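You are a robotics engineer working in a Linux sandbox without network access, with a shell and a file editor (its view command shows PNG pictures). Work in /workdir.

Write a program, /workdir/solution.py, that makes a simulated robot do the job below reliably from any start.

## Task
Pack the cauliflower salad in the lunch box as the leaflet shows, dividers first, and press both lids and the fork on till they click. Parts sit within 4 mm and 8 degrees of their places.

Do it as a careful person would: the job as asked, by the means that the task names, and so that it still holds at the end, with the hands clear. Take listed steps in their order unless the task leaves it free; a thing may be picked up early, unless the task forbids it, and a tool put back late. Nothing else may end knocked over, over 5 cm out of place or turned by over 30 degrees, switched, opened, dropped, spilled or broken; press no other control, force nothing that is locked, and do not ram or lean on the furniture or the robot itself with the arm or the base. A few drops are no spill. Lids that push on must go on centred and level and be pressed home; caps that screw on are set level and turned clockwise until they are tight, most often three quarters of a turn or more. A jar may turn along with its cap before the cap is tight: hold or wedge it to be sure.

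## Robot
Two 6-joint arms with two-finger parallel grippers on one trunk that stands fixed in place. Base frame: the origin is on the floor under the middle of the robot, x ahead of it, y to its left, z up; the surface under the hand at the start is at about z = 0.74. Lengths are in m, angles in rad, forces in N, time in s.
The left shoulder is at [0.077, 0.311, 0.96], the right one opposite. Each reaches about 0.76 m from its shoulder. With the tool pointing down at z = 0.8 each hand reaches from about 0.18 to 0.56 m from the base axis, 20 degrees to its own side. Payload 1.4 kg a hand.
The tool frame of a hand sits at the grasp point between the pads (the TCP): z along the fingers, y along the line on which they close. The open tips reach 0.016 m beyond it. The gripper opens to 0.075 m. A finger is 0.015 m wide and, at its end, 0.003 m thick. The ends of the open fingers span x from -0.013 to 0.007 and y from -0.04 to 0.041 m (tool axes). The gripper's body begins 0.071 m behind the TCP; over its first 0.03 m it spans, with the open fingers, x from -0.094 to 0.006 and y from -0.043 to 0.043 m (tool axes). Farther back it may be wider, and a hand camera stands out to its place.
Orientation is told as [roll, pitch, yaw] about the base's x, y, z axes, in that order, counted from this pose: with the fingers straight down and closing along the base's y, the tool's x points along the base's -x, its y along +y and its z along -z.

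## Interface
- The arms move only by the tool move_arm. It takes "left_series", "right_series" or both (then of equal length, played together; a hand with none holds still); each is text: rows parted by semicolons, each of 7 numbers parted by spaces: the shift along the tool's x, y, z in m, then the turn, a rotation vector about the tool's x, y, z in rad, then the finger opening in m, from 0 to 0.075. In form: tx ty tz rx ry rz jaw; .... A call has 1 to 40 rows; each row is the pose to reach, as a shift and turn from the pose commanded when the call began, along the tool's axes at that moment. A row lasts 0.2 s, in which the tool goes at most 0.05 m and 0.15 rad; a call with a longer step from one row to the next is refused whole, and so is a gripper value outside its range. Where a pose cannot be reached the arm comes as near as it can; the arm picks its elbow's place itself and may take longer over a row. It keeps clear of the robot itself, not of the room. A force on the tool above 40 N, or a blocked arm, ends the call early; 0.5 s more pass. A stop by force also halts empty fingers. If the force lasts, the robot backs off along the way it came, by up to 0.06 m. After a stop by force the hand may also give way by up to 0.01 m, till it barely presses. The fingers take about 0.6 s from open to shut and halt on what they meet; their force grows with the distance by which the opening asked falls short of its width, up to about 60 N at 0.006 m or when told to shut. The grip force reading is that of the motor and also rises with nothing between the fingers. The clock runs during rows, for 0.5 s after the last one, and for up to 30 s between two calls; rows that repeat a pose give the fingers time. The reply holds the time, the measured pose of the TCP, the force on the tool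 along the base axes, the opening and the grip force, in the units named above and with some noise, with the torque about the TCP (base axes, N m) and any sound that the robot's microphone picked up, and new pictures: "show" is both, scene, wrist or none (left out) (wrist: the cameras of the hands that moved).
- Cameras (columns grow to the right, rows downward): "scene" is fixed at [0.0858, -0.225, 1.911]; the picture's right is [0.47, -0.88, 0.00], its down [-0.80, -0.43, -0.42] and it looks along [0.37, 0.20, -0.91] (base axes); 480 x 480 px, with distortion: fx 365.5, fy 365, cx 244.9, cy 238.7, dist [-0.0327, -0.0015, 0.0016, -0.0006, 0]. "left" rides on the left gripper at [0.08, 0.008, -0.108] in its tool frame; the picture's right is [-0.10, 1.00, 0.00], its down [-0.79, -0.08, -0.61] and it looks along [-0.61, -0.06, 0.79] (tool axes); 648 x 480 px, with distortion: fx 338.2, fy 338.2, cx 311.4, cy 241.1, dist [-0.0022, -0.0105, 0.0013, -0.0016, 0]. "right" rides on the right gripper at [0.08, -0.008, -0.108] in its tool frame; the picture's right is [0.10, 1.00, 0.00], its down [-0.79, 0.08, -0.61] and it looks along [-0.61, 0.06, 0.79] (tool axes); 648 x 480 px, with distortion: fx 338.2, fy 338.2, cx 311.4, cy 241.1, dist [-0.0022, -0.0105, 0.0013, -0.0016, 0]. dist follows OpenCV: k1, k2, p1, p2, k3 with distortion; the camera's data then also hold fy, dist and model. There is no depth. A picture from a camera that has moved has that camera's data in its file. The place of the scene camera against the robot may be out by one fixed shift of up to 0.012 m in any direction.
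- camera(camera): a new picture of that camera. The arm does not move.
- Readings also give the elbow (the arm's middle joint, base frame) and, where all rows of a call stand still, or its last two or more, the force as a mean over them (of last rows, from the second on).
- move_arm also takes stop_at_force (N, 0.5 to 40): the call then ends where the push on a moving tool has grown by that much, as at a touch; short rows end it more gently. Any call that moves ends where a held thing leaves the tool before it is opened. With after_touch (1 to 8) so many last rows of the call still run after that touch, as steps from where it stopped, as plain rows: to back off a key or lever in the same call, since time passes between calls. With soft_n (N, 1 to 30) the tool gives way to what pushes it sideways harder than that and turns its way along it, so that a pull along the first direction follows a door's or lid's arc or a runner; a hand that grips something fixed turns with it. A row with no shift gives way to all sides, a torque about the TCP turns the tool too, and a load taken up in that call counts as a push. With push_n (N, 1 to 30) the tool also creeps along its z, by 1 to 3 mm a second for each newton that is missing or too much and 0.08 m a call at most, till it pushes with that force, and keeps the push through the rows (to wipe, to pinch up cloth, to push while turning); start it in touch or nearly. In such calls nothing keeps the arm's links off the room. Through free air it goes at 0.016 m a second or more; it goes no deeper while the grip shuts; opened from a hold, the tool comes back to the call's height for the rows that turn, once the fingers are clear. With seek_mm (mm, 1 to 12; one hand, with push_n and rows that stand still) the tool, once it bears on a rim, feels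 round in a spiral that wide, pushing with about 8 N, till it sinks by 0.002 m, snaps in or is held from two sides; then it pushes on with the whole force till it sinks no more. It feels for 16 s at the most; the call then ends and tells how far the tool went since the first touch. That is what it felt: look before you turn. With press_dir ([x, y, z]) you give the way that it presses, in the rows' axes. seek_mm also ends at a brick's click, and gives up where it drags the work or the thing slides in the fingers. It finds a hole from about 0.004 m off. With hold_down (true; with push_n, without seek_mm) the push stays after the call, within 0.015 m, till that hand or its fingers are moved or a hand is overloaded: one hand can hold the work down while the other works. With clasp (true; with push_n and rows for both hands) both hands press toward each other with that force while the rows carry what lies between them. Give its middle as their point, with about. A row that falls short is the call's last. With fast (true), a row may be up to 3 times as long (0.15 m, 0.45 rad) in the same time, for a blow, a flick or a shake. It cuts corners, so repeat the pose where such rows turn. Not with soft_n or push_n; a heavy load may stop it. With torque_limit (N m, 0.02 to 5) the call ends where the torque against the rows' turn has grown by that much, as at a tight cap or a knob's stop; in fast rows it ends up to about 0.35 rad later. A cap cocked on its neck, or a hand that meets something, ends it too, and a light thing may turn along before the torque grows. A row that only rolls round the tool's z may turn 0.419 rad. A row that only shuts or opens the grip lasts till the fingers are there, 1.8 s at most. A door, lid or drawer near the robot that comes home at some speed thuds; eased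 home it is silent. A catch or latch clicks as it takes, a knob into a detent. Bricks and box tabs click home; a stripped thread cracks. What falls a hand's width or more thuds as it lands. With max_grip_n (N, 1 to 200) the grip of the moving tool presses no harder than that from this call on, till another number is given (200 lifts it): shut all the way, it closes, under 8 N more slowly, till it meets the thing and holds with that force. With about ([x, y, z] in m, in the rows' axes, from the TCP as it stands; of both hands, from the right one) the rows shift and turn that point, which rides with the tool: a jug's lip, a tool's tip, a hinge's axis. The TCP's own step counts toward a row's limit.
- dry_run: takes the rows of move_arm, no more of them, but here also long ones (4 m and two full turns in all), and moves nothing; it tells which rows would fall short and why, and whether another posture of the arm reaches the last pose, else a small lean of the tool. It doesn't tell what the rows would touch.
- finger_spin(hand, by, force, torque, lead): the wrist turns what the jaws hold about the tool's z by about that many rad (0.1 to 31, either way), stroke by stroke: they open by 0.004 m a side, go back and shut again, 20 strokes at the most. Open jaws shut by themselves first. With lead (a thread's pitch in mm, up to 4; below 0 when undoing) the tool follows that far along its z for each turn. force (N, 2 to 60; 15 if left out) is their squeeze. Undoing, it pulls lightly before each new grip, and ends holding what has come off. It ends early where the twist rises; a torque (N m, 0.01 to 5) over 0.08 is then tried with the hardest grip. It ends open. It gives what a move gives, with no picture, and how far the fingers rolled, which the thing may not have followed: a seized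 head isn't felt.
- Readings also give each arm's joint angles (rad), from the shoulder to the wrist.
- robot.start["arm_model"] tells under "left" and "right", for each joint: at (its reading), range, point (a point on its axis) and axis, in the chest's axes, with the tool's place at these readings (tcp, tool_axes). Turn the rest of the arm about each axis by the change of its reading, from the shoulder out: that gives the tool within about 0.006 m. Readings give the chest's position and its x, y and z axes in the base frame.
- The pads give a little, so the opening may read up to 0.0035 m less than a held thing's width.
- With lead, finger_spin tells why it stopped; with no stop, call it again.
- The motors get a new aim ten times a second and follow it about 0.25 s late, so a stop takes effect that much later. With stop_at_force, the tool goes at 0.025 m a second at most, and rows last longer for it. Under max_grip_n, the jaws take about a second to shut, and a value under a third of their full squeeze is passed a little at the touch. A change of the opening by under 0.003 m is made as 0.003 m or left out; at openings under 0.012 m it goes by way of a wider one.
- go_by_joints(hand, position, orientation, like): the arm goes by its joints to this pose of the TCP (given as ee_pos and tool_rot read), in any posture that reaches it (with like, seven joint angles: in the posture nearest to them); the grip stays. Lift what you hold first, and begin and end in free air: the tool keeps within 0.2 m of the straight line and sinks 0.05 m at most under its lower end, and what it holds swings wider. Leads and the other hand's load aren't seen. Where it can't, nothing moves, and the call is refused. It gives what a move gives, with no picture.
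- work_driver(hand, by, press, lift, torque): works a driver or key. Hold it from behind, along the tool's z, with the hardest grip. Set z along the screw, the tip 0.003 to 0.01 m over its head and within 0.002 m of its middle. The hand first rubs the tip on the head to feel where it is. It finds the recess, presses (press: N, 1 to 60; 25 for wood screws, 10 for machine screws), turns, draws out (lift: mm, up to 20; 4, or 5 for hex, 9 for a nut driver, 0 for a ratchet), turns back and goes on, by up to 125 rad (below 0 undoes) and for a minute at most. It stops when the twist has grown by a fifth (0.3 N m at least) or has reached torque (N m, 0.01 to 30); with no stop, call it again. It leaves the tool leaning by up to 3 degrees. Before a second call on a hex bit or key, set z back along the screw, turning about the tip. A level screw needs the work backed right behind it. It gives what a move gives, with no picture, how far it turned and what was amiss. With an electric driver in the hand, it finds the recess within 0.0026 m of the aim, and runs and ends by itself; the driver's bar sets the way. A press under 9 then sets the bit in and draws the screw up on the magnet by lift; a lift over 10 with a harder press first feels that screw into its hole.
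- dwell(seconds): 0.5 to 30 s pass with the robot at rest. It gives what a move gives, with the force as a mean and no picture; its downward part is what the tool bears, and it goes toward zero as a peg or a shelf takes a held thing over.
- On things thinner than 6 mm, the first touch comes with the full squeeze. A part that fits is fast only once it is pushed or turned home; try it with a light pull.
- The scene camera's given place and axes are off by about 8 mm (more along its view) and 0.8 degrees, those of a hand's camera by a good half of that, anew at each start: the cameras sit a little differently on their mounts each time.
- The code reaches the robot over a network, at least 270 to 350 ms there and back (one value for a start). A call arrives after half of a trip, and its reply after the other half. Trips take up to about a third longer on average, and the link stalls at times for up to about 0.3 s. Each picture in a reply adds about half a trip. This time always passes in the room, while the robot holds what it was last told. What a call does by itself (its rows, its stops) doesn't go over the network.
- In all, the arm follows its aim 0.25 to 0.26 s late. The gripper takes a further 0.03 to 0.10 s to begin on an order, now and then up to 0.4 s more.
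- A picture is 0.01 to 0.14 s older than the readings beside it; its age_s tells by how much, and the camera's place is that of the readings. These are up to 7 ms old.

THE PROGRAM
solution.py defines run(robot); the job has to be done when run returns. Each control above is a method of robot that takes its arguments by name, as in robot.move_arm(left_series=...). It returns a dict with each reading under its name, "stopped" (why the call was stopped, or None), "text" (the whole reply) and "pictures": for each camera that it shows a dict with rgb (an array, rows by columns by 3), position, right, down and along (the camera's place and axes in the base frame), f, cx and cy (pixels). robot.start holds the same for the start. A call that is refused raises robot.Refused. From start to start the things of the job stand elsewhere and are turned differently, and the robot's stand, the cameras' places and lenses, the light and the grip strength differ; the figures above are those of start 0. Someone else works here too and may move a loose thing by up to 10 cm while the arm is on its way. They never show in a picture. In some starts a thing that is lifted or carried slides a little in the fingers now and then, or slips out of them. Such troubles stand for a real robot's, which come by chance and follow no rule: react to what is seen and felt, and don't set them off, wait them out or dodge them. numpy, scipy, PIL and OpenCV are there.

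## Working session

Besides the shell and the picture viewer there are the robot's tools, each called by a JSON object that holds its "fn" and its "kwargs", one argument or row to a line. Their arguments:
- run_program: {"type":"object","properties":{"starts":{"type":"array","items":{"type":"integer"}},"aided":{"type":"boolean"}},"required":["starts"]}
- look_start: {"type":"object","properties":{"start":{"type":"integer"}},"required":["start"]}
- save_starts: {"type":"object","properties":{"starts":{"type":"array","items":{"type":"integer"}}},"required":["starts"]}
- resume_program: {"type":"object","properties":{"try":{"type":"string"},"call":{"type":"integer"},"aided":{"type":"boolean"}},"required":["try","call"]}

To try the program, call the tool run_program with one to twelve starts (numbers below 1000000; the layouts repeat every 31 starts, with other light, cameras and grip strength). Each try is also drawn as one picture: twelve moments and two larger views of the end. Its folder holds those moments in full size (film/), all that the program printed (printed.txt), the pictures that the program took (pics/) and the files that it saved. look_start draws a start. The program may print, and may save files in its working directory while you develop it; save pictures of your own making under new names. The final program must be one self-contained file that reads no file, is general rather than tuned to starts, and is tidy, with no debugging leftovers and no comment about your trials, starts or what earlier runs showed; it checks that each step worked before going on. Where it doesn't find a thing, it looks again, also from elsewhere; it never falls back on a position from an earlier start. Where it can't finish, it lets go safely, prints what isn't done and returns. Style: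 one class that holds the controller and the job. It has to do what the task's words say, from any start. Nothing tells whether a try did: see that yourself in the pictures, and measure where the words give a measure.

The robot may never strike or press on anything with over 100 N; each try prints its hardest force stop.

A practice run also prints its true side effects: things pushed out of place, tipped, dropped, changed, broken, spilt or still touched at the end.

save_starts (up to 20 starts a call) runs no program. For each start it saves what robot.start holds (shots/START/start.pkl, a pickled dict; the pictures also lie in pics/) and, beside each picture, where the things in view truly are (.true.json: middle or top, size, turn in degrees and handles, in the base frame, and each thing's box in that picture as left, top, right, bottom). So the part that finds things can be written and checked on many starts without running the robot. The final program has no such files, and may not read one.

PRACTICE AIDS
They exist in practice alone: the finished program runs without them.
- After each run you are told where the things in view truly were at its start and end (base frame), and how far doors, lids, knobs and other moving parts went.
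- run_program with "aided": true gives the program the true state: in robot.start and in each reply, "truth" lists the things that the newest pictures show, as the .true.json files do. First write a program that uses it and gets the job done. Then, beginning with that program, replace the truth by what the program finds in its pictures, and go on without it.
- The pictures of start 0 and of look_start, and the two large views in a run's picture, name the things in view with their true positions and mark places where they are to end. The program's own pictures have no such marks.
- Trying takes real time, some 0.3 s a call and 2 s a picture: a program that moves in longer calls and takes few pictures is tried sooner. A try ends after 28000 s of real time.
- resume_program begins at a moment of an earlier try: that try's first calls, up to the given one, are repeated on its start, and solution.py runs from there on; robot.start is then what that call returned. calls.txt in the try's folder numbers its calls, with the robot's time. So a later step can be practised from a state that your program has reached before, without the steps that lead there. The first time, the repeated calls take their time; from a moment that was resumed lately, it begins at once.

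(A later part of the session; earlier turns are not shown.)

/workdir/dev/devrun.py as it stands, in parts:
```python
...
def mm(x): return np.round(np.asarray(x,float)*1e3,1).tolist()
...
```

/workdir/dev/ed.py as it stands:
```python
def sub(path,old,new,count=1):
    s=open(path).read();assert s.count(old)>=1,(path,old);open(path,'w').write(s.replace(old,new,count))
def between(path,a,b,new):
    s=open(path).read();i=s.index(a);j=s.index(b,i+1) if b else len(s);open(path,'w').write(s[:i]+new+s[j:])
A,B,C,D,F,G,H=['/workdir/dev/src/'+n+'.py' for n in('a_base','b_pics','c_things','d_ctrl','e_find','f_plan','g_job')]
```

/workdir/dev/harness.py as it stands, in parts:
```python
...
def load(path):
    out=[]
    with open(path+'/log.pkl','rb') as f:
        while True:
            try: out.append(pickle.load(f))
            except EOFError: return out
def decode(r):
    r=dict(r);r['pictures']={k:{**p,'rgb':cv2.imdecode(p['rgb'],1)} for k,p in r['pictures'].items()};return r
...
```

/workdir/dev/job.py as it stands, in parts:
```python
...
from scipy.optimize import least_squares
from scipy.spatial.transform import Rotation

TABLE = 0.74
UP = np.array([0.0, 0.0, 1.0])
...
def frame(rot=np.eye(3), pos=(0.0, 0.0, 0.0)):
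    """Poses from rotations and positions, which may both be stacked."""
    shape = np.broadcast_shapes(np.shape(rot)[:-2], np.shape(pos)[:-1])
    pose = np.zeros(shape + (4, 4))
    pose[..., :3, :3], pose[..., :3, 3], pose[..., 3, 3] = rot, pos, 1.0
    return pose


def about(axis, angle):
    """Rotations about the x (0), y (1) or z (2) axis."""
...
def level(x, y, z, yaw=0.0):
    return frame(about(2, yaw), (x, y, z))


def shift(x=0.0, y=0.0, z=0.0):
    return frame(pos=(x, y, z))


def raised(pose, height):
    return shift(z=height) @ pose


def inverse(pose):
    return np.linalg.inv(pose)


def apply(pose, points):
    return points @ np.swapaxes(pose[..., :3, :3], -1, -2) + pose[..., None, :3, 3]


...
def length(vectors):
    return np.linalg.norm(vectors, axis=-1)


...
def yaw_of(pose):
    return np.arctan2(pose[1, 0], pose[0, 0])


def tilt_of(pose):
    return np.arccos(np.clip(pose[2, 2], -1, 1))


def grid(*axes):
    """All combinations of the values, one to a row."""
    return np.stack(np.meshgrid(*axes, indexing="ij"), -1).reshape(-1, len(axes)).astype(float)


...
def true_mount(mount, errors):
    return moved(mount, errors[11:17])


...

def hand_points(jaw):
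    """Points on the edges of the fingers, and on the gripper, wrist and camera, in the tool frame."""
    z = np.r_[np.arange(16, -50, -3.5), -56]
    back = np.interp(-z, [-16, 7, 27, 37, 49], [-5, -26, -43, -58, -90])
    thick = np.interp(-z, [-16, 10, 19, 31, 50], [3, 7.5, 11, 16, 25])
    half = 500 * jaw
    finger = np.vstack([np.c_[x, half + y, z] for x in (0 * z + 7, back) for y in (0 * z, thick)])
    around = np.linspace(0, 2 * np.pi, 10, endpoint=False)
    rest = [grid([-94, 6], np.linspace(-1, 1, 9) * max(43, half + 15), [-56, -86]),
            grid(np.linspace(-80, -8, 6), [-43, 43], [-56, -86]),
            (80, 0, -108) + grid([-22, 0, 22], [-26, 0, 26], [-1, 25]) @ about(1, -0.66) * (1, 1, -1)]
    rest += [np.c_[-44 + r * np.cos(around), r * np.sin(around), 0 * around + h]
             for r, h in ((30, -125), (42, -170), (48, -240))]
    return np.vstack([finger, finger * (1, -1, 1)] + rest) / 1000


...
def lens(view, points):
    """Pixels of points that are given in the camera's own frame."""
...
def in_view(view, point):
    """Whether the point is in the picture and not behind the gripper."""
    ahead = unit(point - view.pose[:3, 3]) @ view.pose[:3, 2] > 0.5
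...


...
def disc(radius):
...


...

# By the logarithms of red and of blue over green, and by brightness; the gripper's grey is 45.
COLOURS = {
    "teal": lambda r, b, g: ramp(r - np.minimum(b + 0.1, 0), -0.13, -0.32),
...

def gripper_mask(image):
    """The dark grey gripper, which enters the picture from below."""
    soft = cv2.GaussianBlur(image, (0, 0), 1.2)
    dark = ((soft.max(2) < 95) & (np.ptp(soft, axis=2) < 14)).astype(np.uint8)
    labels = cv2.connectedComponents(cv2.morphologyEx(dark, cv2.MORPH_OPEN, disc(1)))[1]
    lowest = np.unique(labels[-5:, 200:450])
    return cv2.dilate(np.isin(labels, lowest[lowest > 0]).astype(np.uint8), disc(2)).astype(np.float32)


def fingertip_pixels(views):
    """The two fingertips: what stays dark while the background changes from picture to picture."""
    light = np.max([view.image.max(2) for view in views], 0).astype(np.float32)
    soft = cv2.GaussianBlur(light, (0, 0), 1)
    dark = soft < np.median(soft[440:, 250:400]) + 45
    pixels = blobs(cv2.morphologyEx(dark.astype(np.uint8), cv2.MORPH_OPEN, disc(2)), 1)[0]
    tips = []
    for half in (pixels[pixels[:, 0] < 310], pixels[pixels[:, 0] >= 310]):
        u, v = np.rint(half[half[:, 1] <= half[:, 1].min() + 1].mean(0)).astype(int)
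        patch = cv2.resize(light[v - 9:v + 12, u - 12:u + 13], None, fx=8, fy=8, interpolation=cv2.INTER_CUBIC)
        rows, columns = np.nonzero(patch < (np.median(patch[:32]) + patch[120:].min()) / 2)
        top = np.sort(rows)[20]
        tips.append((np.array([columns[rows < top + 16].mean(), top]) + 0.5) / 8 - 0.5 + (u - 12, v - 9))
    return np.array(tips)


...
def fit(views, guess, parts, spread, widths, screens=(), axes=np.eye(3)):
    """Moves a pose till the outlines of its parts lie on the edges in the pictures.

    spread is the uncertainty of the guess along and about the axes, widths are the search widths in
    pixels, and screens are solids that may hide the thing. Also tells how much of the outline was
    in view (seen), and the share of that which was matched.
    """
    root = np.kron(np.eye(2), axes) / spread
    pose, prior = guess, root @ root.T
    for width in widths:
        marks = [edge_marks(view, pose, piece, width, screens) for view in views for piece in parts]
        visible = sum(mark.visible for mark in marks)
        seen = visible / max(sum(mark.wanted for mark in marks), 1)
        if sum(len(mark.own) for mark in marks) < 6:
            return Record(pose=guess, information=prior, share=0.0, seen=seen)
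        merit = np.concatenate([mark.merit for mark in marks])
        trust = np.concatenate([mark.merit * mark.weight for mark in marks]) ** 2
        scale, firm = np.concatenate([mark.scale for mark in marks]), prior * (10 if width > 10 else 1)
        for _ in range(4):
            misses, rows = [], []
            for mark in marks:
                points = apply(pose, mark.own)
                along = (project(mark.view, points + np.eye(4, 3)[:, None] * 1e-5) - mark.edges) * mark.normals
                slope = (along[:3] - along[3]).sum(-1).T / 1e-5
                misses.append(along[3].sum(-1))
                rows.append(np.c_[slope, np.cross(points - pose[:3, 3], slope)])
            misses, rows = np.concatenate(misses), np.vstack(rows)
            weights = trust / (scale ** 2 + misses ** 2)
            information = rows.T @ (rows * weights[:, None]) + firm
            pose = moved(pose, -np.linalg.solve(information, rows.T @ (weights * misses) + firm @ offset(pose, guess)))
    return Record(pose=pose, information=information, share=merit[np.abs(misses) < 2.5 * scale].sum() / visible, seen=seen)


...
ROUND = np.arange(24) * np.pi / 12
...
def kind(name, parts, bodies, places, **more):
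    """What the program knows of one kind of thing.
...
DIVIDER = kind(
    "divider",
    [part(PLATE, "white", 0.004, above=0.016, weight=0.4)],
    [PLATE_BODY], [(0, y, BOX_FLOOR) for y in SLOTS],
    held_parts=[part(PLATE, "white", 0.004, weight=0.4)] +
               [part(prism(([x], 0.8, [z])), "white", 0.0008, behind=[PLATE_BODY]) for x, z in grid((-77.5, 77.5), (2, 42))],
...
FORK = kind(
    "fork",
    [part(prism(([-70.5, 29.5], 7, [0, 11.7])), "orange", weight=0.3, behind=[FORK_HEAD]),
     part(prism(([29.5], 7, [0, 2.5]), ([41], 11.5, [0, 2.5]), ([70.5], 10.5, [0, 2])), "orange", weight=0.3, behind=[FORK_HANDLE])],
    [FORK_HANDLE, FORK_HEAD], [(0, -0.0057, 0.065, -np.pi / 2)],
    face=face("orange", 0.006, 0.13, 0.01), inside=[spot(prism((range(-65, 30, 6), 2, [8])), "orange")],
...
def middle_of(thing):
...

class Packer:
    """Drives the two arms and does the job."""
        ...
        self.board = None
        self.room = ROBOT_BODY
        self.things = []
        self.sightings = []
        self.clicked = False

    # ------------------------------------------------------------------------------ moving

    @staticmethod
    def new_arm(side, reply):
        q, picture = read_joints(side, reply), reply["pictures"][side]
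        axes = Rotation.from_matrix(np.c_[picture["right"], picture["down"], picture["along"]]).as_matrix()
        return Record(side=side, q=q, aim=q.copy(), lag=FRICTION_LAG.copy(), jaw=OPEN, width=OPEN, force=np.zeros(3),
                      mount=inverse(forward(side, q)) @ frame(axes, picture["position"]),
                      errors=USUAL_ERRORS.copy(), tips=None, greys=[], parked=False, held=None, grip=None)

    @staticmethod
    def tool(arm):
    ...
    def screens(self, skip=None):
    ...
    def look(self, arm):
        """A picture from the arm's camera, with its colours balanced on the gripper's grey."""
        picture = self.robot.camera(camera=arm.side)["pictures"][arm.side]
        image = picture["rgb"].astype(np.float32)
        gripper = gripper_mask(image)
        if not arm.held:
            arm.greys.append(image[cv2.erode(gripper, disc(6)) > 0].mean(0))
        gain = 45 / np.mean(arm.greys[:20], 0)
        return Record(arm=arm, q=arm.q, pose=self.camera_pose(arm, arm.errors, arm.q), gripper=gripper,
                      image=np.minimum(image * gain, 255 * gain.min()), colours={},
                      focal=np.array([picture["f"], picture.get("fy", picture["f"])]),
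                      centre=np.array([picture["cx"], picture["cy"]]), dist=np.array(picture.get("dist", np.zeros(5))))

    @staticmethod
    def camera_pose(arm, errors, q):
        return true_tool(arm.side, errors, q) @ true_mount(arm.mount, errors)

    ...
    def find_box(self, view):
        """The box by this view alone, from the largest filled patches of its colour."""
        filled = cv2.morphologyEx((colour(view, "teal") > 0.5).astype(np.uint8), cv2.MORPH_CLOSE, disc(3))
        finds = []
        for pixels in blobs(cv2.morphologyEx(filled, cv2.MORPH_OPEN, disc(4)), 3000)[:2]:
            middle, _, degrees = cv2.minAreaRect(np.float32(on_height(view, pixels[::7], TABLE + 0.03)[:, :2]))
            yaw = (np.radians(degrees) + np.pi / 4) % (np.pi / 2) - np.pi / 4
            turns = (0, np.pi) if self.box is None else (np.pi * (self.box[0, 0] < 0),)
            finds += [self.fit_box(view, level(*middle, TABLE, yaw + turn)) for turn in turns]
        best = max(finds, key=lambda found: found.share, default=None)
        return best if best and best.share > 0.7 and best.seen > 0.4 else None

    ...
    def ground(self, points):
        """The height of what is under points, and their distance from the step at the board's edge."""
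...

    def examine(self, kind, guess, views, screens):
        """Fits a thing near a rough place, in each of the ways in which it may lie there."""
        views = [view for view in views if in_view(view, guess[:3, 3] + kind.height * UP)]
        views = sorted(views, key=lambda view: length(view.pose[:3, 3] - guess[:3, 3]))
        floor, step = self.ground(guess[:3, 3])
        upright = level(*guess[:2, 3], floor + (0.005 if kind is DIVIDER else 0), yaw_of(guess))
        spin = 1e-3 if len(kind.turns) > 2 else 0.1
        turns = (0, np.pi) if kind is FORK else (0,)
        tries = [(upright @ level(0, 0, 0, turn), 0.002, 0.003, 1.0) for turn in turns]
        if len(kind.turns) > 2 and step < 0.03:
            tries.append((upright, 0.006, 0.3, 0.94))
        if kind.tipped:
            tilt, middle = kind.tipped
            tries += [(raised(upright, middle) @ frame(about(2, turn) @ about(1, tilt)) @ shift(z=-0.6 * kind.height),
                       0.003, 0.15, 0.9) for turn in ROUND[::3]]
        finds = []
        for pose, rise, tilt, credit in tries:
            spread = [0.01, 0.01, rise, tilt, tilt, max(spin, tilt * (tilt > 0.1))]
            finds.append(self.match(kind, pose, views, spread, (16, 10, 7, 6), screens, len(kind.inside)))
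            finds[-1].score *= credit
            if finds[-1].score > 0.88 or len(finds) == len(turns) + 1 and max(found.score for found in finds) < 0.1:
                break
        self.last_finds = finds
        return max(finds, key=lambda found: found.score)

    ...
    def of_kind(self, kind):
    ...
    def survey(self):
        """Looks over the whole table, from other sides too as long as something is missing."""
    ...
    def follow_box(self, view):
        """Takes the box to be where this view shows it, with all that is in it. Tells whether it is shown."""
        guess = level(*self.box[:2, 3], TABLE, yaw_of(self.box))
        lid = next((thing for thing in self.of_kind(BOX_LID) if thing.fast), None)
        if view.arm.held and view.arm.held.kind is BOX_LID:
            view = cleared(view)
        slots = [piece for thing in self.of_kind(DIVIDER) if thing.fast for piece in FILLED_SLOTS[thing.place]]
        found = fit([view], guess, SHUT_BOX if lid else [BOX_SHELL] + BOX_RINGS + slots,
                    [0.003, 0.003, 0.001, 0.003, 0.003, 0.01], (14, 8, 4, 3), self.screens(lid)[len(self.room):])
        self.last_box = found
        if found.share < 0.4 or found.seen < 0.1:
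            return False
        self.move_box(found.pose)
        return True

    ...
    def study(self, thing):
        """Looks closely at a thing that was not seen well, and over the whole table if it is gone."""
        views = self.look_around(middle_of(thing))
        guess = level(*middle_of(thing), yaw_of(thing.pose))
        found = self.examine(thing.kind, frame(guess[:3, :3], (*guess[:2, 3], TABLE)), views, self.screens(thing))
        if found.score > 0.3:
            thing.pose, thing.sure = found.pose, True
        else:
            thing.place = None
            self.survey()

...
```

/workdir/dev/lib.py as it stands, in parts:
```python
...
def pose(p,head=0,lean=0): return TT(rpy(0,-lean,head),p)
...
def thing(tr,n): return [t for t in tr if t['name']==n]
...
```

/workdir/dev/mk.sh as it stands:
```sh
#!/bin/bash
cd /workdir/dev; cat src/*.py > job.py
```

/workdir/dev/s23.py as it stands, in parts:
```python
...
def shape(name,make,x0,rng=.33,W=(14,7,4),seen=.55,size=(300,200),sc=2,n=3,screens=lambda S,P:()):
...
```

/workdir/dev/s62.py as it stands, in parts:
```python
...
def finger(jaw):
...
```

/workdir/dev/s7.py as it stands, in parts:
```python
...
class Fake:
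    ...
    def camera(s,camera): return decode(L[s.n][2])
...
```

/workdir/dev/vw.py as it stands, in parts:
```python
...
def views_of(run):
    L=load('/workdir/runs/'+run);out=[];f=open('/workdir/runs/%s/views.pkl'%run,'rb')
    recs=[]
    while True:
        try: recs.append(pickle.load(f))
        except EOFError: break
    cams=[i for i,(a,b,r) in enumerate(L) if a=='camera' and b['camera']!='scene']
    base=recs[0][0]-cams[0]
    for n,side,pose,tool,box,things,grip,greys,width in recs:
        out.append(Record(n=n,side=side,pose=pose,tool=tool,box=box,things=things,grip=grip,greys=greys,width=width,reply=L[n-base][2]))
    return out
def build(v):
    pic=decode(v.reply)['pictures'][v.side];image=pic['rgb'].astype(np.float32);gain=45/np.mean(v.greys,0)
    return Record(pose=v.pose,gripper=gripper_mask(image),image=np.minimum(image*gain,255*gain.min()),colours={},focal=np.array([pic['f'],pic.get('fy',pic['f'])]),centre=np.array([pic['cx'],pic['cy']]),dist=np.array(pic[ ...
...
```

View /workdir/dev/a.png

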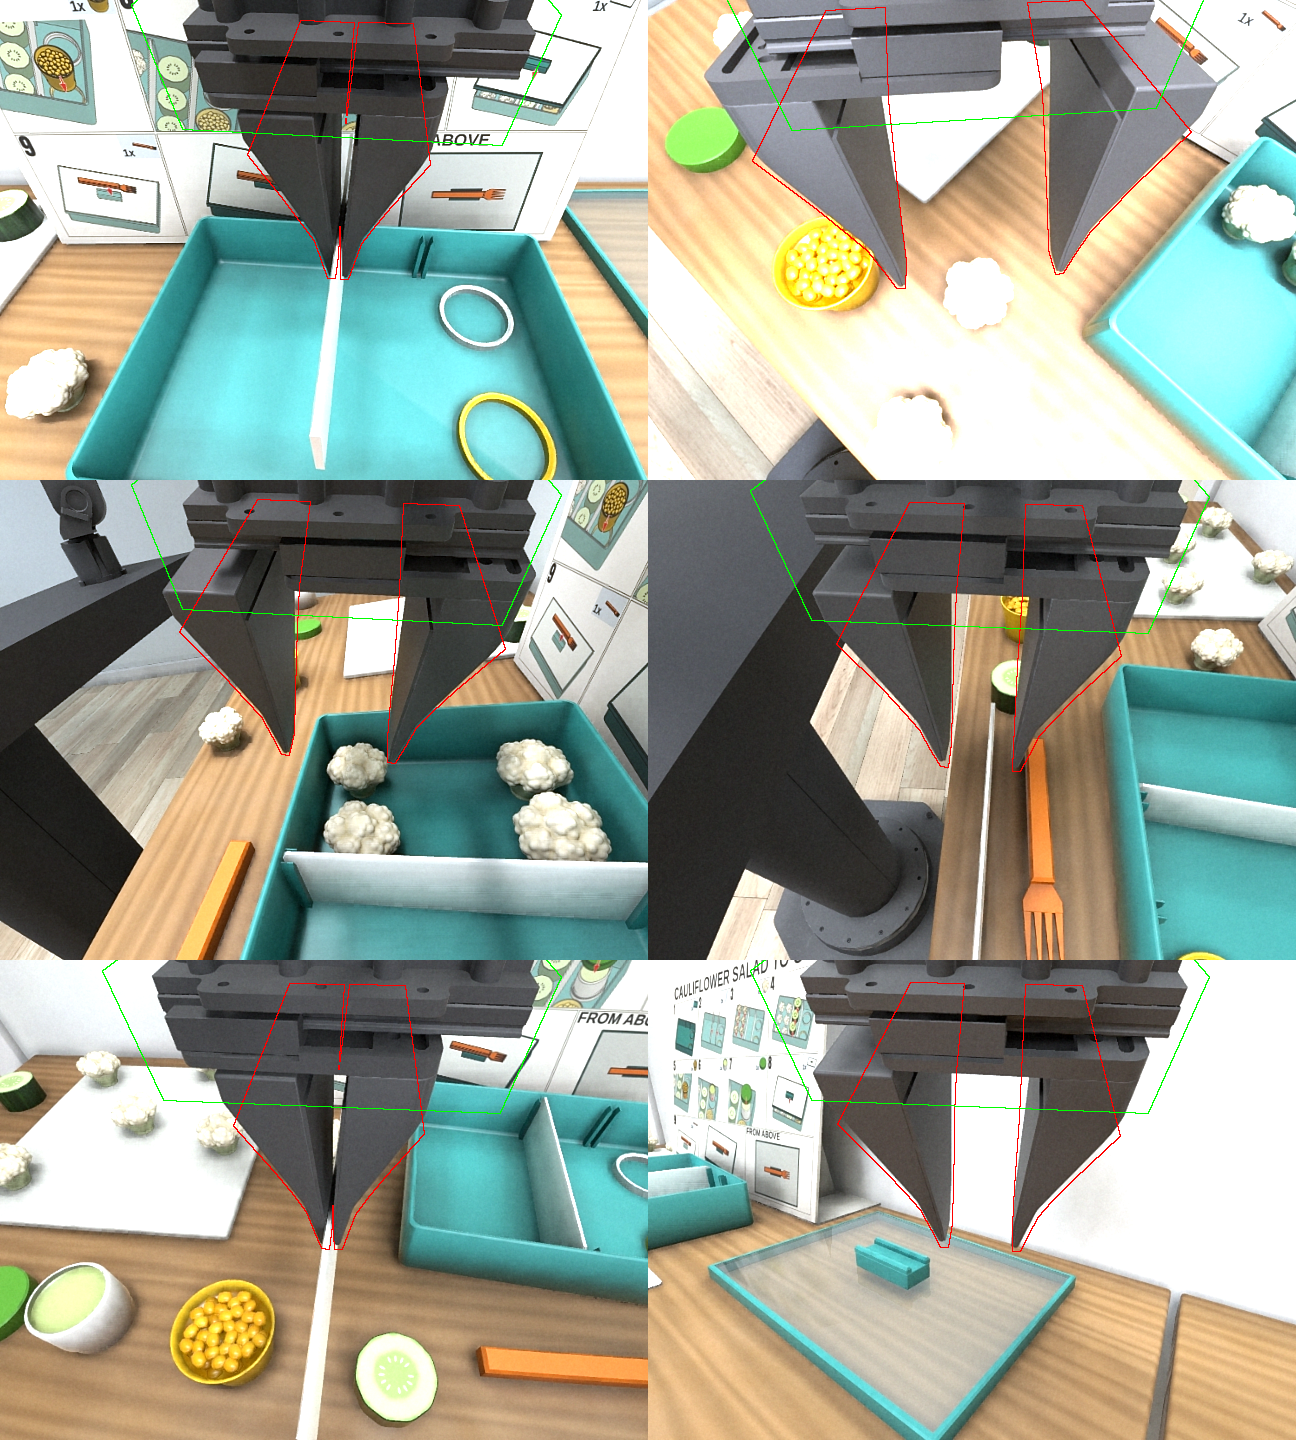

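```bash
cd /workdir/dev && cp job.py job_old.py && cat > e_.py <<'E'
from ed import *
between(A,'def hand_points(jaw):','    around = np.linspace(0, 2 * np.pi, 10','''def finger(jaw, z):
    """The four corners of a finger's cross-section at each z of the tool frame, in mm."""
    back = np.interp(-z, [-16, 7, 27, 37, 49], [-5, -26, -43, -58, -90])
    thick = np.interp(-z, [-16, 10, 19, 31, 50], [3, 7.5, 11, 16, 25])
    return np.stack([np.c_[x, 500 * jaw + y, z] for x in (0 * z + 7, back) for y in (0 * z, thick)], 1)


def hand_points(jaw):
    """Points on the edges of the fingers, and on the gripper, wrist and camera, in the tool frame."""
    edges = finger(jaw, np.r_[np.arange(16, -50, -3.5), -56]).reshape(-1, 3)
''')
sub(A,'max(43, half + 15)','max(43, 500 * jaw + 15)')
sub(A,'np.vstack([finger, finger * (1, -1, 1)] + rest)','np.vstack([edges, edges * (1, -1, 1)] + rest)')
between(B,'def gripper_mask(image):','def fingertip_pixels','''def gripper_mask(view, mount, jaw):
    """Where the fingers and the gripper's body cover the picture."""
    cuts = finger(jaw, np.array([16.0, 3, -10, -19, -31, -50, -70]))
    pieces = [np.vstack(pair) * (1, side, 1) for pair in zip(cuts, cuts[1:]) for side in (1, -1)]
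    pieces.append(np.vstack([grid([-94, 6], [-20, 20], [-62]), grid([-94, 6], [-42, 42], [-70, -86])]))
    mask = np.zeros(view.image.shape[:2], np.uint8)
    for corners in pieces:
        pixels = lens(view, apply(inverse(mount), corners / 1000))
        cv2.fillConvexPoly(mask, cv2.convexHull(np.int32(np.rint(pixels))), 1)
    return mask


''')
between(D,'        picture = self.robot.camera(camera=arm.side)','    @staticmethod\n    def camera_pose','''        picture = self.robot.camera(camera=arm.side)["pictures"][arm.side]
        view = Record(arm=arm, q=arm.q, pose=self.camera_pose(arm, arm.errors, arm.q), colours={},
                      image=picture["rgb"].astype(np.float32), centre=np.array([picture["cx"], picture["cy"]]),
                      focal=np.array([picture["f"], picture.get("fy", picture["f"])]),
                      dist=np.array(picture.get("dist", np.zeros(5))))
        gripper = gripper_mask(view, true_mount(arm.mount, arm.errors), arm.width)
        view.gripper = np.float32(cv2.dilate(gripper, disc(10 if arm.tips is None else 2)))
        if len(arm.greys) < 20:
            arm.greys.append(trim_mean(view.image[cv2.erode(gripper, disc(12)) > 0], 0.1))
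        gain = 45 / np.mean(arm.greys, 0)
        view.image = np.float32(np.minimum(view.image * gain, 255 * gain.min()))
        return view

''')
sub(A,'from scipy.spatial.transform import Rotation\n','from scipy.spatial.transform import Rotation\nfrom scipy.stats import trim_mean\n')
E
python e_.py && ./mk.sh && cd .. && cat > dev/s63.py <<'E'
from vw import *
import job_old
for run in ('024_start31','024_start32','024_start33','024_start34','011_start6','011_start7','011_start8','011_start9'):
    L=load('/workdir/runs/'+run);st=decode(L[0][2])
    for side in('left','right'):
        arm=Packer.new_arm(side,st);old=[];new=[]
        for name,kw,r in L:
            if name=='camera' and kw['camera']==side and len(new)<20:
                pic=decode(r)['pictures'][side];im=pic['rgb'].astype(np.float32)
                view=Record(image=im,focal=np.array([pic['f'],pic.get('fy',pic['f'])]),centre=np.array([pic['cx'],pic['cy']]),dist=np.array(pic['dist']))
                m=cv2.erode(job_old.gripper_mask(im),disc(6))>0
                if m.any(): old.append(im[m].mean(0))
                new.append(trim_mean(im[cv2.erode(gripper_mask(view,arm.mount,.075),disc(12))>0],.1))
        o,n=np.mean(old,0),np.mean(new,0);print(run,side,o.round(1),n.round(1),(n/o).round(3),len(old))
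E
OMP_NUM_THREADS=1 python dev/s63.py
```

```text
024_start31 left [43.7 39.9 33.8] [51.3 46.  38.1] [1.172 1.152 1.129] 20
024_start31 right [48.7 45.2 40. ] [61.  56.5 49. ] [1.254 1.249 1.224] 20
024_start32 left [47.6 44.7 41.6] [55.2 51.9 48.4] [1.159 1.162 1.165] 20
024_start32 right [42.7 40.2 36.8] [50.7 48.2 44.3] [1.187 1.2   1.202] 20
024_start33 left [45.6 44.7 42.4] [51.  50.3 48.1] [1.117 1.125 1.133] 20
024_start33 right [43.7 42.2 40.1] [51.8 50.4 47.8] [1.185 1.196 1.192] 20
024_start34 left [54.5 53.  49.9] [59.2 57.9 54.7] [1.087 1.091 1.095] 20
024_start34 right [56.1 55.  52.9] [62.5 61.5 59. ] [1.114 1.118 1.115] 20
011_start6 left [47.4 43.9 39.3] [53.9 49.8 44.5] [1.137 1.135 1.133] 20
011_start6 right [51.1 48.5 44.6] [63.6 60.8 56. ] [1.244 1.254 1.255] 20
011_start7 left nan nan nan 0
011_start7 right [51.8 49.5 48.5] [60.4 59.  57.7] [1.167 1.191 1.19 ] 3
011_start8 left [40.  41.8 41.9] [45.3 47.7 48. ] [1.135 1.139 1.145] 20
011_start8 right [45.6 44.7 42.7] [63.  62.5 59.3] [1.382 1.398 1.387] 20
011_start9 left [44.7 43.9 41.8] [46.8 46.  44. ] [1.047 1.049 1.052] 20
011_start9 right [48.3 46.5 44.6] [55.9 54.2 52.2] [1.156 1.165 1.172] 20
numpy/_core/fromnumeric.py:3860: RuntimeWarning: Mean of empty slice.
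  return _methods._mean(a, axis=axis, dtype=dtype,
numpy/_core/_methods.py:144: RuntimeWarning: invalid value encountered in scalar divide
  ret = ret.dtype.type(ret / rcount)
```

```bash
cd /workdir && sed -i 's/new.append(trim_mean(im\[cv2.erode(gripper_mask(view,arm.mount,.075),disc(12))>0\],.1))/x=im[cv2.erode(gripper_mask(view,arm.mount,.075),disc(20))>0];k=x.sum(1);new.append(x[k<1.5*np.median(k)].mean(0))/' dev/s63.py && OMP_NUM_THREADS=1 python dev/s63.py 2>/dev/null
```

```text
024_start31 left [43.7 39.9 33.8] [41.9 37.1 30.1] [0.958 0.929 0.891] 20
024_start31 right [48.7 45.2 40. ] [45.9 41.7 35.6] [0.944 0.923 0.89 ] 20
024_start32 left [47.6 44.7 41.6] [45.  41.9 38.7] [0.946 0.938 0.931] 20
024_start32 right [42.7 40.2 36.8] [39.7 37.2 33.8] [0.929 0.925 0.918] 20
024_start33 left [45.6 44.7 42.4] [42.3 41.4 39. ] [0.928 0.926 0.919] 20
024_start33 right [43.7 42.2 40.1] [41.4 39.8 37.2] [0.947 0.942 0.928] 20
024_start34 left [54.5 53.  49.9] [52.8 51.4 48.4] [0.969 0.97  0.969] 20
024_start34 right [56.1 55.  52.9] [54.2 53.  50.7] [0.965 0.963 0.959] 20
011_start6 left [47.4 43.9 39.3] [45.1 41.2 36.3] [0.951 0.939 0.925] 20
011_start6 right [51.1 48.5 44.6] [49.  45.9 41.8] [0.958 0.946 0.935] 20
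011_start7 left nan nan nan 0
011_start7 right [51.8 49.5 48.5] [49.1 47.1 45.9] [0.949 0.951 0.947] 3
011_start8 left [40.  41.8 41.9] [37.7 39.5 39.4] [0.944 0.944 0.942] 20
011_start8 right [45.6 44.7 42.7] [43.4 42.4 40.1] [0.952 0.947 0.939] 20
011_start9 left [44.7 43.9 41.8] [40.9 40.1 38. ] [0.916 0.914 0.909] 20
011_start9 right [48.3 46.5 44.6] [45.5 43.7 41.8] [0.941 0.939 0.938] 20
```

```bash
cd /workdir && cat dev/s30.py dev/rp.py; ls runs | head -40
```

```text
from data import *
NAMES={'floret':'raw floret','corn cup':'sweet corn cup','fork':'picnic fork'}
for st in [int(a) for a in sys.argv[1:]] or RUNS:
    S,V=bviews(st,'survey','first');p=Packer.__new__(Packer);p.box=S['box'];p.things=[];p.room=[];t0=time.time()
    print(st,len(V),p.find_board(V),p.board[:2,3]-p.box[:2,3],np.degrees(yaw_of(p.board)).round(1),end=' ')
    p.detect(V);print('t',round(time.time()-t0,1),'missing',[(k.name,p.missing(k)) for k in STEPS if p.missing(k)])
    o=[]
    for th in p.things:
        f=[f for f,k in p.all_finds if f.pose is th.pose][0];T=named(S,NAMES.get(th.kind.name,th.kind.name))
        if not T: continue
        t=min(T,key=lambda t:length(t['centre']-middle_of(th)));e=(middle_of(th)-t['centre'])*1e3;tl=np.degrees(tilt_of(th.pose))
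        if length(e)>4.5 or abs(tl-t['tilt'])>5 or t['tilt'] or f.score<.5 or min(f.fills)<.85: print('   ',th.kind.name,e.round(1),'tilt',tl.round(),t['tilt'],'score',round(f.score,2),round(f.seen,2),np.round(f.fills,2))
        o.append(e)
    print('    mean',np.mean(o,0).round(1),'rejected',[(k.name,round(float(f.score),2)) for f,k in p.all_finds if f.score>.35 and not any(f.pose is th.pose for th in p.things)])
from devrun import *
def replay(run,n,cls=Dev):
    s=cls.__new__(cls);s.__dict__.update(pickle.load(open('/workdir/runs/%s/ck%d.pkl'%(run,n),'rb')))
    s.robot=Replay('/workdir/runs/'+run,n)
    for t in s.things: t.kind=[k for k in STEPS if k.name==t.kind.name][0]
    os.chdir('/tmp');return s
002_start1
003_start1
004_start11
004_start4
004_start9
005_start9
006_start4
006_start9
007_start4
007_start9
008_start9
009_start1
010_start0
010_start2
011_start1
011_start10
011_start11
011_start3
011_start4
011_start5
011_start6
011_start7
011_start8
011_start9
012_start31
013_start40
014_start40
015_start40
016_start39
017_start40
018_start40
019_start40
020_start40
021_start40
022_start40
023_start40
024_start31
024_start32
024_start33
024_start34
```

```bash
cd /workdir && cat dev/data.py; OMP_NUM_THREADS=1 python - <<'E'
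import sys;sys.path.insert(0,'dev')
import glob,os
for f in sorted(glob.glob('dev/*.pkl')): print(f,os.path.getsize(f)//1000000)
E
du -sh runs; df -h /workdir | tail -1
```

```text
from job import *
from harness import *
import glob
RUNS={st:(glob.glob(f'/workdir/runs/01[01]_start{st}'))[0] for st in range(12) if st not in(4,7)}
def state(st): return pickle.load(open(RUNS[st]+'/state.pkl','rb'))
def named(S,n): return [t for t in S['true'] if t['name']==n]
def mkview(pic,arm,q):
    im=pic['rgb'].astype(np.float32)
    return Record(arm=arm,q=q,image=im,pose=Packer.camera_pose(arm,arm.errors,q),focal=np.array([pic['f'],pic['fy']]),centre=np.array([pic['cx'],pic['cy']]),dist=np.array(pic['dist']),colours={},gripper=gripper_mask(im))
def views(R,tag):
    S=pickle.load(open(R+'/state.pkl','rb'));L=load(R);out=[]
    for n,t,s,q,m in S['shots']:
        if t.startswith(tag):
            v=mkview(decode(L[n][2])['pictures'][s],[a for a in S['arms'] if a.side==s][0],q);v.tag=t;v.n=n;out.append(v)
    return S,out
def crop(v,centre,size=(100,75),sc=4,pts=(),img=None,cols=((255,0,255),(255,255,0),(0,0,255),(255,0,0))):
    c=np.rint(project(v,np.array(centre)[None])[0]-np.array(size)/2) if len(centre)==3 else np.rint(np.array(centre)-np.array(size)/2)
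    M=np.array([[sc,0,(-c[0]+.5)*sc-.5],[0,sc,(-c[1]+.5)*sc-.5]])
    im=cv2.warpAffine(np.clip(v.image if img is None else img,0,255).astype(np.uint8),M,(size[0]*sc,size[1]*sc),flags=cv2.INTER_CUBIC)
    if im.ndim==2: im=np.dstack([im]*3)
    for P,col in zip(pts,cols*9):
        if len(P)==0: continue
        for u in (project(v,P) if P.shape[1]==3 else P):
            x,y=np.rint(M@np.r_[u,1]).astype(int)
            if 0<=x<im.shape[1] and 0<=y<im.shape[0]: cv2.circle(im,(int(x),int(y)),1,col,-1)
    return im
def balance(V):
    for side in('left','right'):
        W=[v for v in V if v.arm.side==side]
        if not W: continue
        g=45/np.mean([np.mean(v.image[cv2.erode(v.gripper,disc(6))>0],0) for v in W],0)
        for v in W: v.image=np.minimum(v.image*g,255*g.min()).astype(np.float32);v.colours={}
def bviews(st,*tags):
    S,V=views(RUNS[st],'');balance(V);return S,[v for v in V if v.tag.startswith(tags)]
def tpose(t):
    return level(*t['centre'][:2],t['centre'][2]-t['size'][2]/2,np.radians(t['yaw']))
dev/ba0.02.pkl 0
dev/ba1e-05.pkl 0
dev/leafplane.pkl 0
dev/poses0.pkl 0
dev/poses1.pkl 0
dev/sight.pkl 0
2.2G	runs
/dev/vda        252G  3.6G   78G   5% /
```

```bash
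cd /workdir/dev && cat > e_.py <<'E'
from ed import *
sub(A,'from scipy.stats import trim_mean\n','')
sub(D,'''            arm.greys.append(trim_mean(view.image[cv2.erode(gripper, disc(12)) > 0], 0.1))
        gain = 45 / np.mean(arm.greys, 0)''','''            arm.greys.append(grey_of(view.image[cv2.erode(gripper, disc(20)) > 0]))
        gain = GRIPPER_GREY / np.mean(arm.greys, 0)''')
sub(B,'''def fingertip_pixels''','''def grey_of(pixels):
    """The mean colour of the gripper's pixels, without glints and stray background."""
    light = pixels.sum(1)
    return pixels[light < 1.5 * np.median(light)].mean(0)


def fingertip_pixels''')
sub(B,'''# By the logarithms of red and of blue over green, and by brightness; the gripper's grey is 45.
''','''# By the logarithms of red and of blue over green, and by brightness, in pictures that give the gripper this grey.
GRIPPER_GREY = 42.5
''')
sub('data.py','''    return Record(arm=arm,q=q,image=im,''','''    v=Record(arm=arm,q=q,image=im,''')
sub('data.py',''',colours={},gripper=gripper_mask(im))''',''',colours={})
    v.core=gripper_mask(v,true_mount(arm.mount,arm.errors),.075);v.gripper=np.float32(cv2.dilate(v.core,disc(2)));return v''')
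sub('data.py','g=45/np.mean([np.mean(v.image[cv2.erode(v.gripper,disc(6))>0],0) for v in W],0)','g=GRIPPER_GREY/np.mean([grey_of(v.image[cv2.erode(v.core,disc(20))>0]) for v in W[:20]],0)')
between('vw.py','def build(v):','KIND=','''_ARMS={}
def arms_of(run):
    if run not in _ARMS: _ARMS[run]={a.side:a for a in pickle.load(open(sorted(glob.glob('/workdir/runs/%s/ck*.pkl'%run))[0],'rb'))['arms']}
    return _ARMS[run]
def build(v):
    pic=decode(v.reply)['pictures'][v.side];image=pic['rgb'].astype(np.float32);gain=(45 if v.run<'025' else GRIPPER_GREY)/np.mean(v.greys,0);arm=arms_of(v.run)[v.side]
    view=Record(arm=Record(held=None,side=v.side),pose=v.pose,image=np.float32(np.minimum(image*gain,255*gain.min())),colours={},focal=np.array([pic['f'],pic.get('fy',pic['f'])]),centre=np.array([pic['cx'],pic['cy']]),dist=np.array(pic['dist']))
    view.gripper=np.float32(cv2.dilate(gripper_mask(view,true_mount(arm.mount,arm.errors),v.width),disc(2)));return view
''')
sub('vw.py','Record(n=n,','Record(run=run,n=n,')
# examine / study
between(F,'    def examine(','        finds = []','''    def examine(self, kind, guess, views, screens):
        """Fits a thing near a rough pose, in each of the ways in which it may lie there."""
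        middle = apply(guess, UP[None] * kind.height / 2)[0]
        views = sorted([view for view in views if in_view(view, middle + UP * kind.height / 2)],
                       key=lambda view: length(view.pose[:3, 3] - middle))
        floor, step = self.ground(middle)
        upright = level(*middle[:2], floor + (0.005 if kind is DIVIDER else 0), yaw_of(guess))
        spin = 1e-3 if len(kind.turns) > 2 else 0.1
        turns = (0, np.pi) if kind is FORK else (0,)
        tries = [(upright @ level(0, 0, 0, turn), 0.002, 0.003, 1.0) for turn in turns]
        if tilt_of(guess) > 0.06:
            tries.append((guess, 0.004, 0.15, 0.94))
        if len(kind.turns) > 2 and step < 0.03:
            outward = np.round(np.arctan2(*(middle - self.board[:3, 3])[1::-1]) / (np.pi / 2)) * np.pi / 2
            tries.append((level(*middle[:2], TABLE + 0.006, outward) @ frame(about(1, 0.25)), 0.005, 0.2, 0.94))
        plain = len(tries)
        if kind.tipped:
            tilt, height = kind.tipped
            tries += [(raised(upright, height) @ frame(about(2, turn) @ about(1, tilt)) @ shift(z=-0.6 * kind.height),
                       0.003, 0.15, 0.9) for turn in ROUND[::3]]
''')
sub(F,'len(finds) == len(turns) + 1 and max','len(finds) == plain + 1 and max')
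between(F,'        guess = level(*middle_of(thing), yaw_of(thing.pose))',None,'''        found = self.examine(thing.kind, thing.pose, views, self.screens(thing))
        if found.score > 0.3:
            thing.pose, thing.sure = found.pose, True
            return
        thing.place = None
        self.survey()
        for other in self.of_kind(thing.kind):
            other.sure |= length(middle_of(other) - middle_of(thing)) < 0.01
''')
sub(F,'if found.share < 0.4 or found.seen < 0.1:','if found.share < 0.4 or found.visible < 24:')
sub(B,'share=0.0, seen=seen)','share=0.0, seen=seen, visible=visible)')
sub(B,'''    return Record(pose=pose, information=information, share=merit[np.abs(misses) < 2.5 * scale].sum() / visible, seen=seen)''','''    share = merit[np.abs(misses) < 2.5 * scale].sum() / visible
    return Record(pose=pose, information=information, share=share, seen=seen, visible=visible)''')
sub(B,'''Also tells how much of the outline was
    in view (seen), and the share of that which was matched.''','''Also tells how much of the outline was
    in view, as a part (seen) and in points (visible), and the share of that which was matched.''')
E
python e_.py && ./mk.sh && cd .. && OMP_NUM_THREADS=1 python dev/s30.py 2>&1 | cut -c1-200; grep -h "box sh" runs/024_*/printed.txt | cut -c1-150 | head -30
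```

```text
0 9 True [0.054  0.3699] -0.1 t 10.2 missing []
    cucumber chunk [ 2.4 -1.9 -0.2] tilt 22.0 22 score 0.56 1.0 [1. 1.]
    floret [ 2.6 -1.5  0.5] tilt 0.0 0 score 0.49 1.0 [1.   0.75]
    mean [ 0.7 -1.6  0.5] rejected [('divider', 0.69), ('divider', 0.38), ('cucumber chunk', 0.46), ('cucumber chunk', 0.86), ('cucumber chunk', 0.42), ('lunch box lid', 0.45)]
1 9 True [0.0573 0.321 ] 0.1 t 10.6 missing []
    floret [ 0.8  2.3 -0.2] tilt 0.0 0 score 0.75 1.0 [1.   0.75]
    fork [ 1.4 -1.4 -0.9] tilt 0.0 0 score 0.52 0.88 [0.68]
    floret [-0.6  3.6 -0.2] tilt 68.0 0 score 0.38 0.86 [1.   0.75]
    floret [ 1.1  1.9 -0.9] tilt 0.0 0 score 0.35 1.0 [0.77 1.  ]
    mean [ 1.2  0.5 -0.3] rejected [('divider', 0.45)]
2 9 True [0.0475 0.3356] -0.1 t 7.0 missing []
    floret [ 1.2  2.3 -0.6] tilt 0.0 0 score 0.64 1.0 [1.   0.75]
    floret [ 1.8  2.3 -0.8] tilt 0.0 0 score 0.61 0.81 [1.   0.75]
    floret [0.6 2.4 0.6] tilt 67.0 63 score 0.57 1.0 [1.   0.75]
    mean [ 1.1  1.4 -0.4] rejected [('cucumber chunk', 0.9), ('cucumber chunk', 0.94)]
3 9 True [0.0611 0.3653] -0.2 t 8.7 missing []
    dressing pot lid [ 3.4  1.4 -3.4] tilt 0.0 0 score 0.99 0.84 [1.]
    lunch box lid [ 0.2 -5.4 -0.9] tilt 0.0 0 score 0.85 0.77 [1.]
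    mean [ 1.4  0.1 -0.6] rejected [('divider', 0.6), ('divider', 0.38), ('floret', 0.71), ('cucumber chunk', 0.41), ('fork', 0.36)]
5 9 True [0.0556 0.3703] -0.1 t 7.9 missing []
    lunch box lid [-0.6 -4.9  0. ] tilt 0.0 0 score 0.92 0.66 [1.]
    mean [ 0.9 -0.5 -0. ] rejected [('divider', 0.62), ('divider', 0.5), ('fork', 0.36), ('fork', 0.43)]
6 9 True [0.0464 0.3367] -0.0 t 7.7 missing []
    cucumber chunk [ 2.1 -0.6 -2.8] tilt 10.0 9 score 0.9 0.8 [1. 1.]
    floret [ 0.3 -0.1  0.2] tilt 0.0 0 score 0.57 0.93 [1.  0.8]
    mean [ 0.4 -0.7 -0.4] rejected [('divider', 0.79), ('cucumber chunk', 0.9), ('cucumber chunk', 0.93)]
8 9 True [0.0934 0.3539] 0.2 t 7.5 missing []
    cucumber chunk [11.4  0.4 -6.7] tilt 0.0 0 score 0.96 0.74 [1. 1.]
    floret [ 0.8  0.2 -0.8] tilt 0.0 0 score 0.65 1.0 [1.   0.75]
    mean [ 1.3 -0.3 -1. ] rejected [('divider', 0.54), ('cucumber chunk', 0.93), ('fork', 0.36)]
9 9 True [0.0551 0.3324] -0.0 t 8.5 missing []
    floret [ 0.6  1.1 -0.4] tilt 0.0 0 score 0.7 1.0 [1.   0.75]
    mean [ 0.4 -1.1 -0.4] rejected [('divider', 0.84), ('cucumber chunk', 0.86), ('fork', 0.39)]
10 9 True [0.0591 0.3263] 0.1 t 9.3 missing []
    floret [0.4 1.2 1.2] tilt 67.0 66 score 0.59 1.0 [1. 1.]
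    mean [ 1.  -0.  -0.4] rejected [('divider', 0.72), ('cucumber chunk', 0.93), ('cucumber chunk', 0.38), ('dressing pot', 0.45), ('fork', 0.39)]
11 9 True [0.065 0.332] -0.1 t 8.2 missing []
    mean [ 1.4  0.8 -0.7] rejected [('divider', 0.38), ('cucumber chunk', 0.97), ('cucumber chunk', 0.86), ('fork', 0.4)]
157   box sh0.92 seen0.09 d [-0.7, -0.2, 0.9] -0.2 z 0.2 e [0.6, -1.9]
167   box sh0.70 seen0.04 d [0.5, -0.6, -0.3] 0.1 z -0.2 e [0.4, -1.9]
185   box sh0.45 seen0.07 d [-0.3, 0.6, -1.1] -0.1 z -1.1 e [-0.3, -1.1]
219   box sh1.00 seen0.06 d [-1.6, 0.9, 0.2] 0.1 z -0.2 e [-1.4, -0.6]
223   box sh1.00 seen0.08 d [-1.3, 1.8, 1.0] -0.0 z -0.4 e [-1.5, 0.1]
227   box sh1.00 seen0.08 d [-1.2, 1.5, 0.8] 0.0 z -0.3 e [-1.6, -0.1]
231   box sh1.00 seen0.08 d [-1.2, 1.1, 0.6] -0.1 z -0.6 e [-1.4, -0.3]
235   box sh1.00 seen0.08 d [-1.1, 1.6, 1.2] -0.1 z -0.2 e [-1.3, 0.1]
239   box sh1.00 seen0.08 d [-0.9, 1.2, 0.8] -0.0 z -0.3 e [-1.3, -0.1]
243   box sh1.00 seen0.08 d [-1.0, 1.4, 0.9] -0.1 z -0.3 e [-1.4, 0.0]
247   box sh0.98 seen0.08 d [-1.1, 1.5, 0.9] 0.0 z -0.4 e [-1.5, -0.1]
496   box sh0.69 seen0.10 d [-0.5, -1.2, -0.4] -0.4 z -0.8 e [-1.3, -1.7]
512   box sh0.60 seen0.07 d [0.2, 0.5, -1.3] -0.1 z -1.2 e [-0.6, -0.7]
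530   box sh0.53 seen0.09 d [0.8, 0.4, -1.5] -0.3 z -1.6 e [0.1, -0.7]
552   box sh0.75 seen0.07 d [-1.0, -0.1, 0.5] 0.0 z 0.6 e [-2.0, -2.0]
589   box sh0.65 seen0.09 d [-0.4, -0.3, -0.5] -0.2 z -0.7 e [-0.7, -1.0]
269   box sh0.47 seen0.04 d [-0.3, 0.3, -0.4] 0.1 z -0.3 e [1.6, 0.3]
340   box sh0.43 seen0.07 d [2.1, -0.9, -1.4] 0.5 z -1.3 e [2.7, -1.6]
351   box sh0.00 seen0.00 d [0.0, 0.0, 1.4] 0.0 z 0.0 e [0.8, -0.6]
402   box sh0.00 seen0.00 d [0.0, 0.0, -1.6] 0.0 z 0.0 e [-3.8, 3.1]
438   box sh0.00 seen0.00 d [0.0, 0.0, -0.6] 0.0 z 0.0 e [-1.6, 0.6]
697   box sh0.65 seen0.06 d [0.4, -0.9, -1.2] -0.2 z -0.6 e [-0.3, 0.2]
720   box sh0.82 seen0.09 d [-1.3, -1.8, -1.7] 0.1 z -0.4 e [-1.3, -0.8]
851   box sh0.71 seen0.01 d [-0.4, 0.5, 0.4] 0.0 z 0.4 e [-1.5, -0.0]
868   box sh0.00 seen0.01 d [0.0, 0.0, -1.0] 0.0 z 0.0 e [-0.5, -0.2]
878   box sh0.66 seen0.07 d [-1.0, -0.3, -1.2] 0.2 z -0.7 e [-1.7, 0.5]
942   box sh0.94 seen0.02 d [0.6, -1.2, -0.4] 0.2 z -0.4 e [2.4, -1.8]
```

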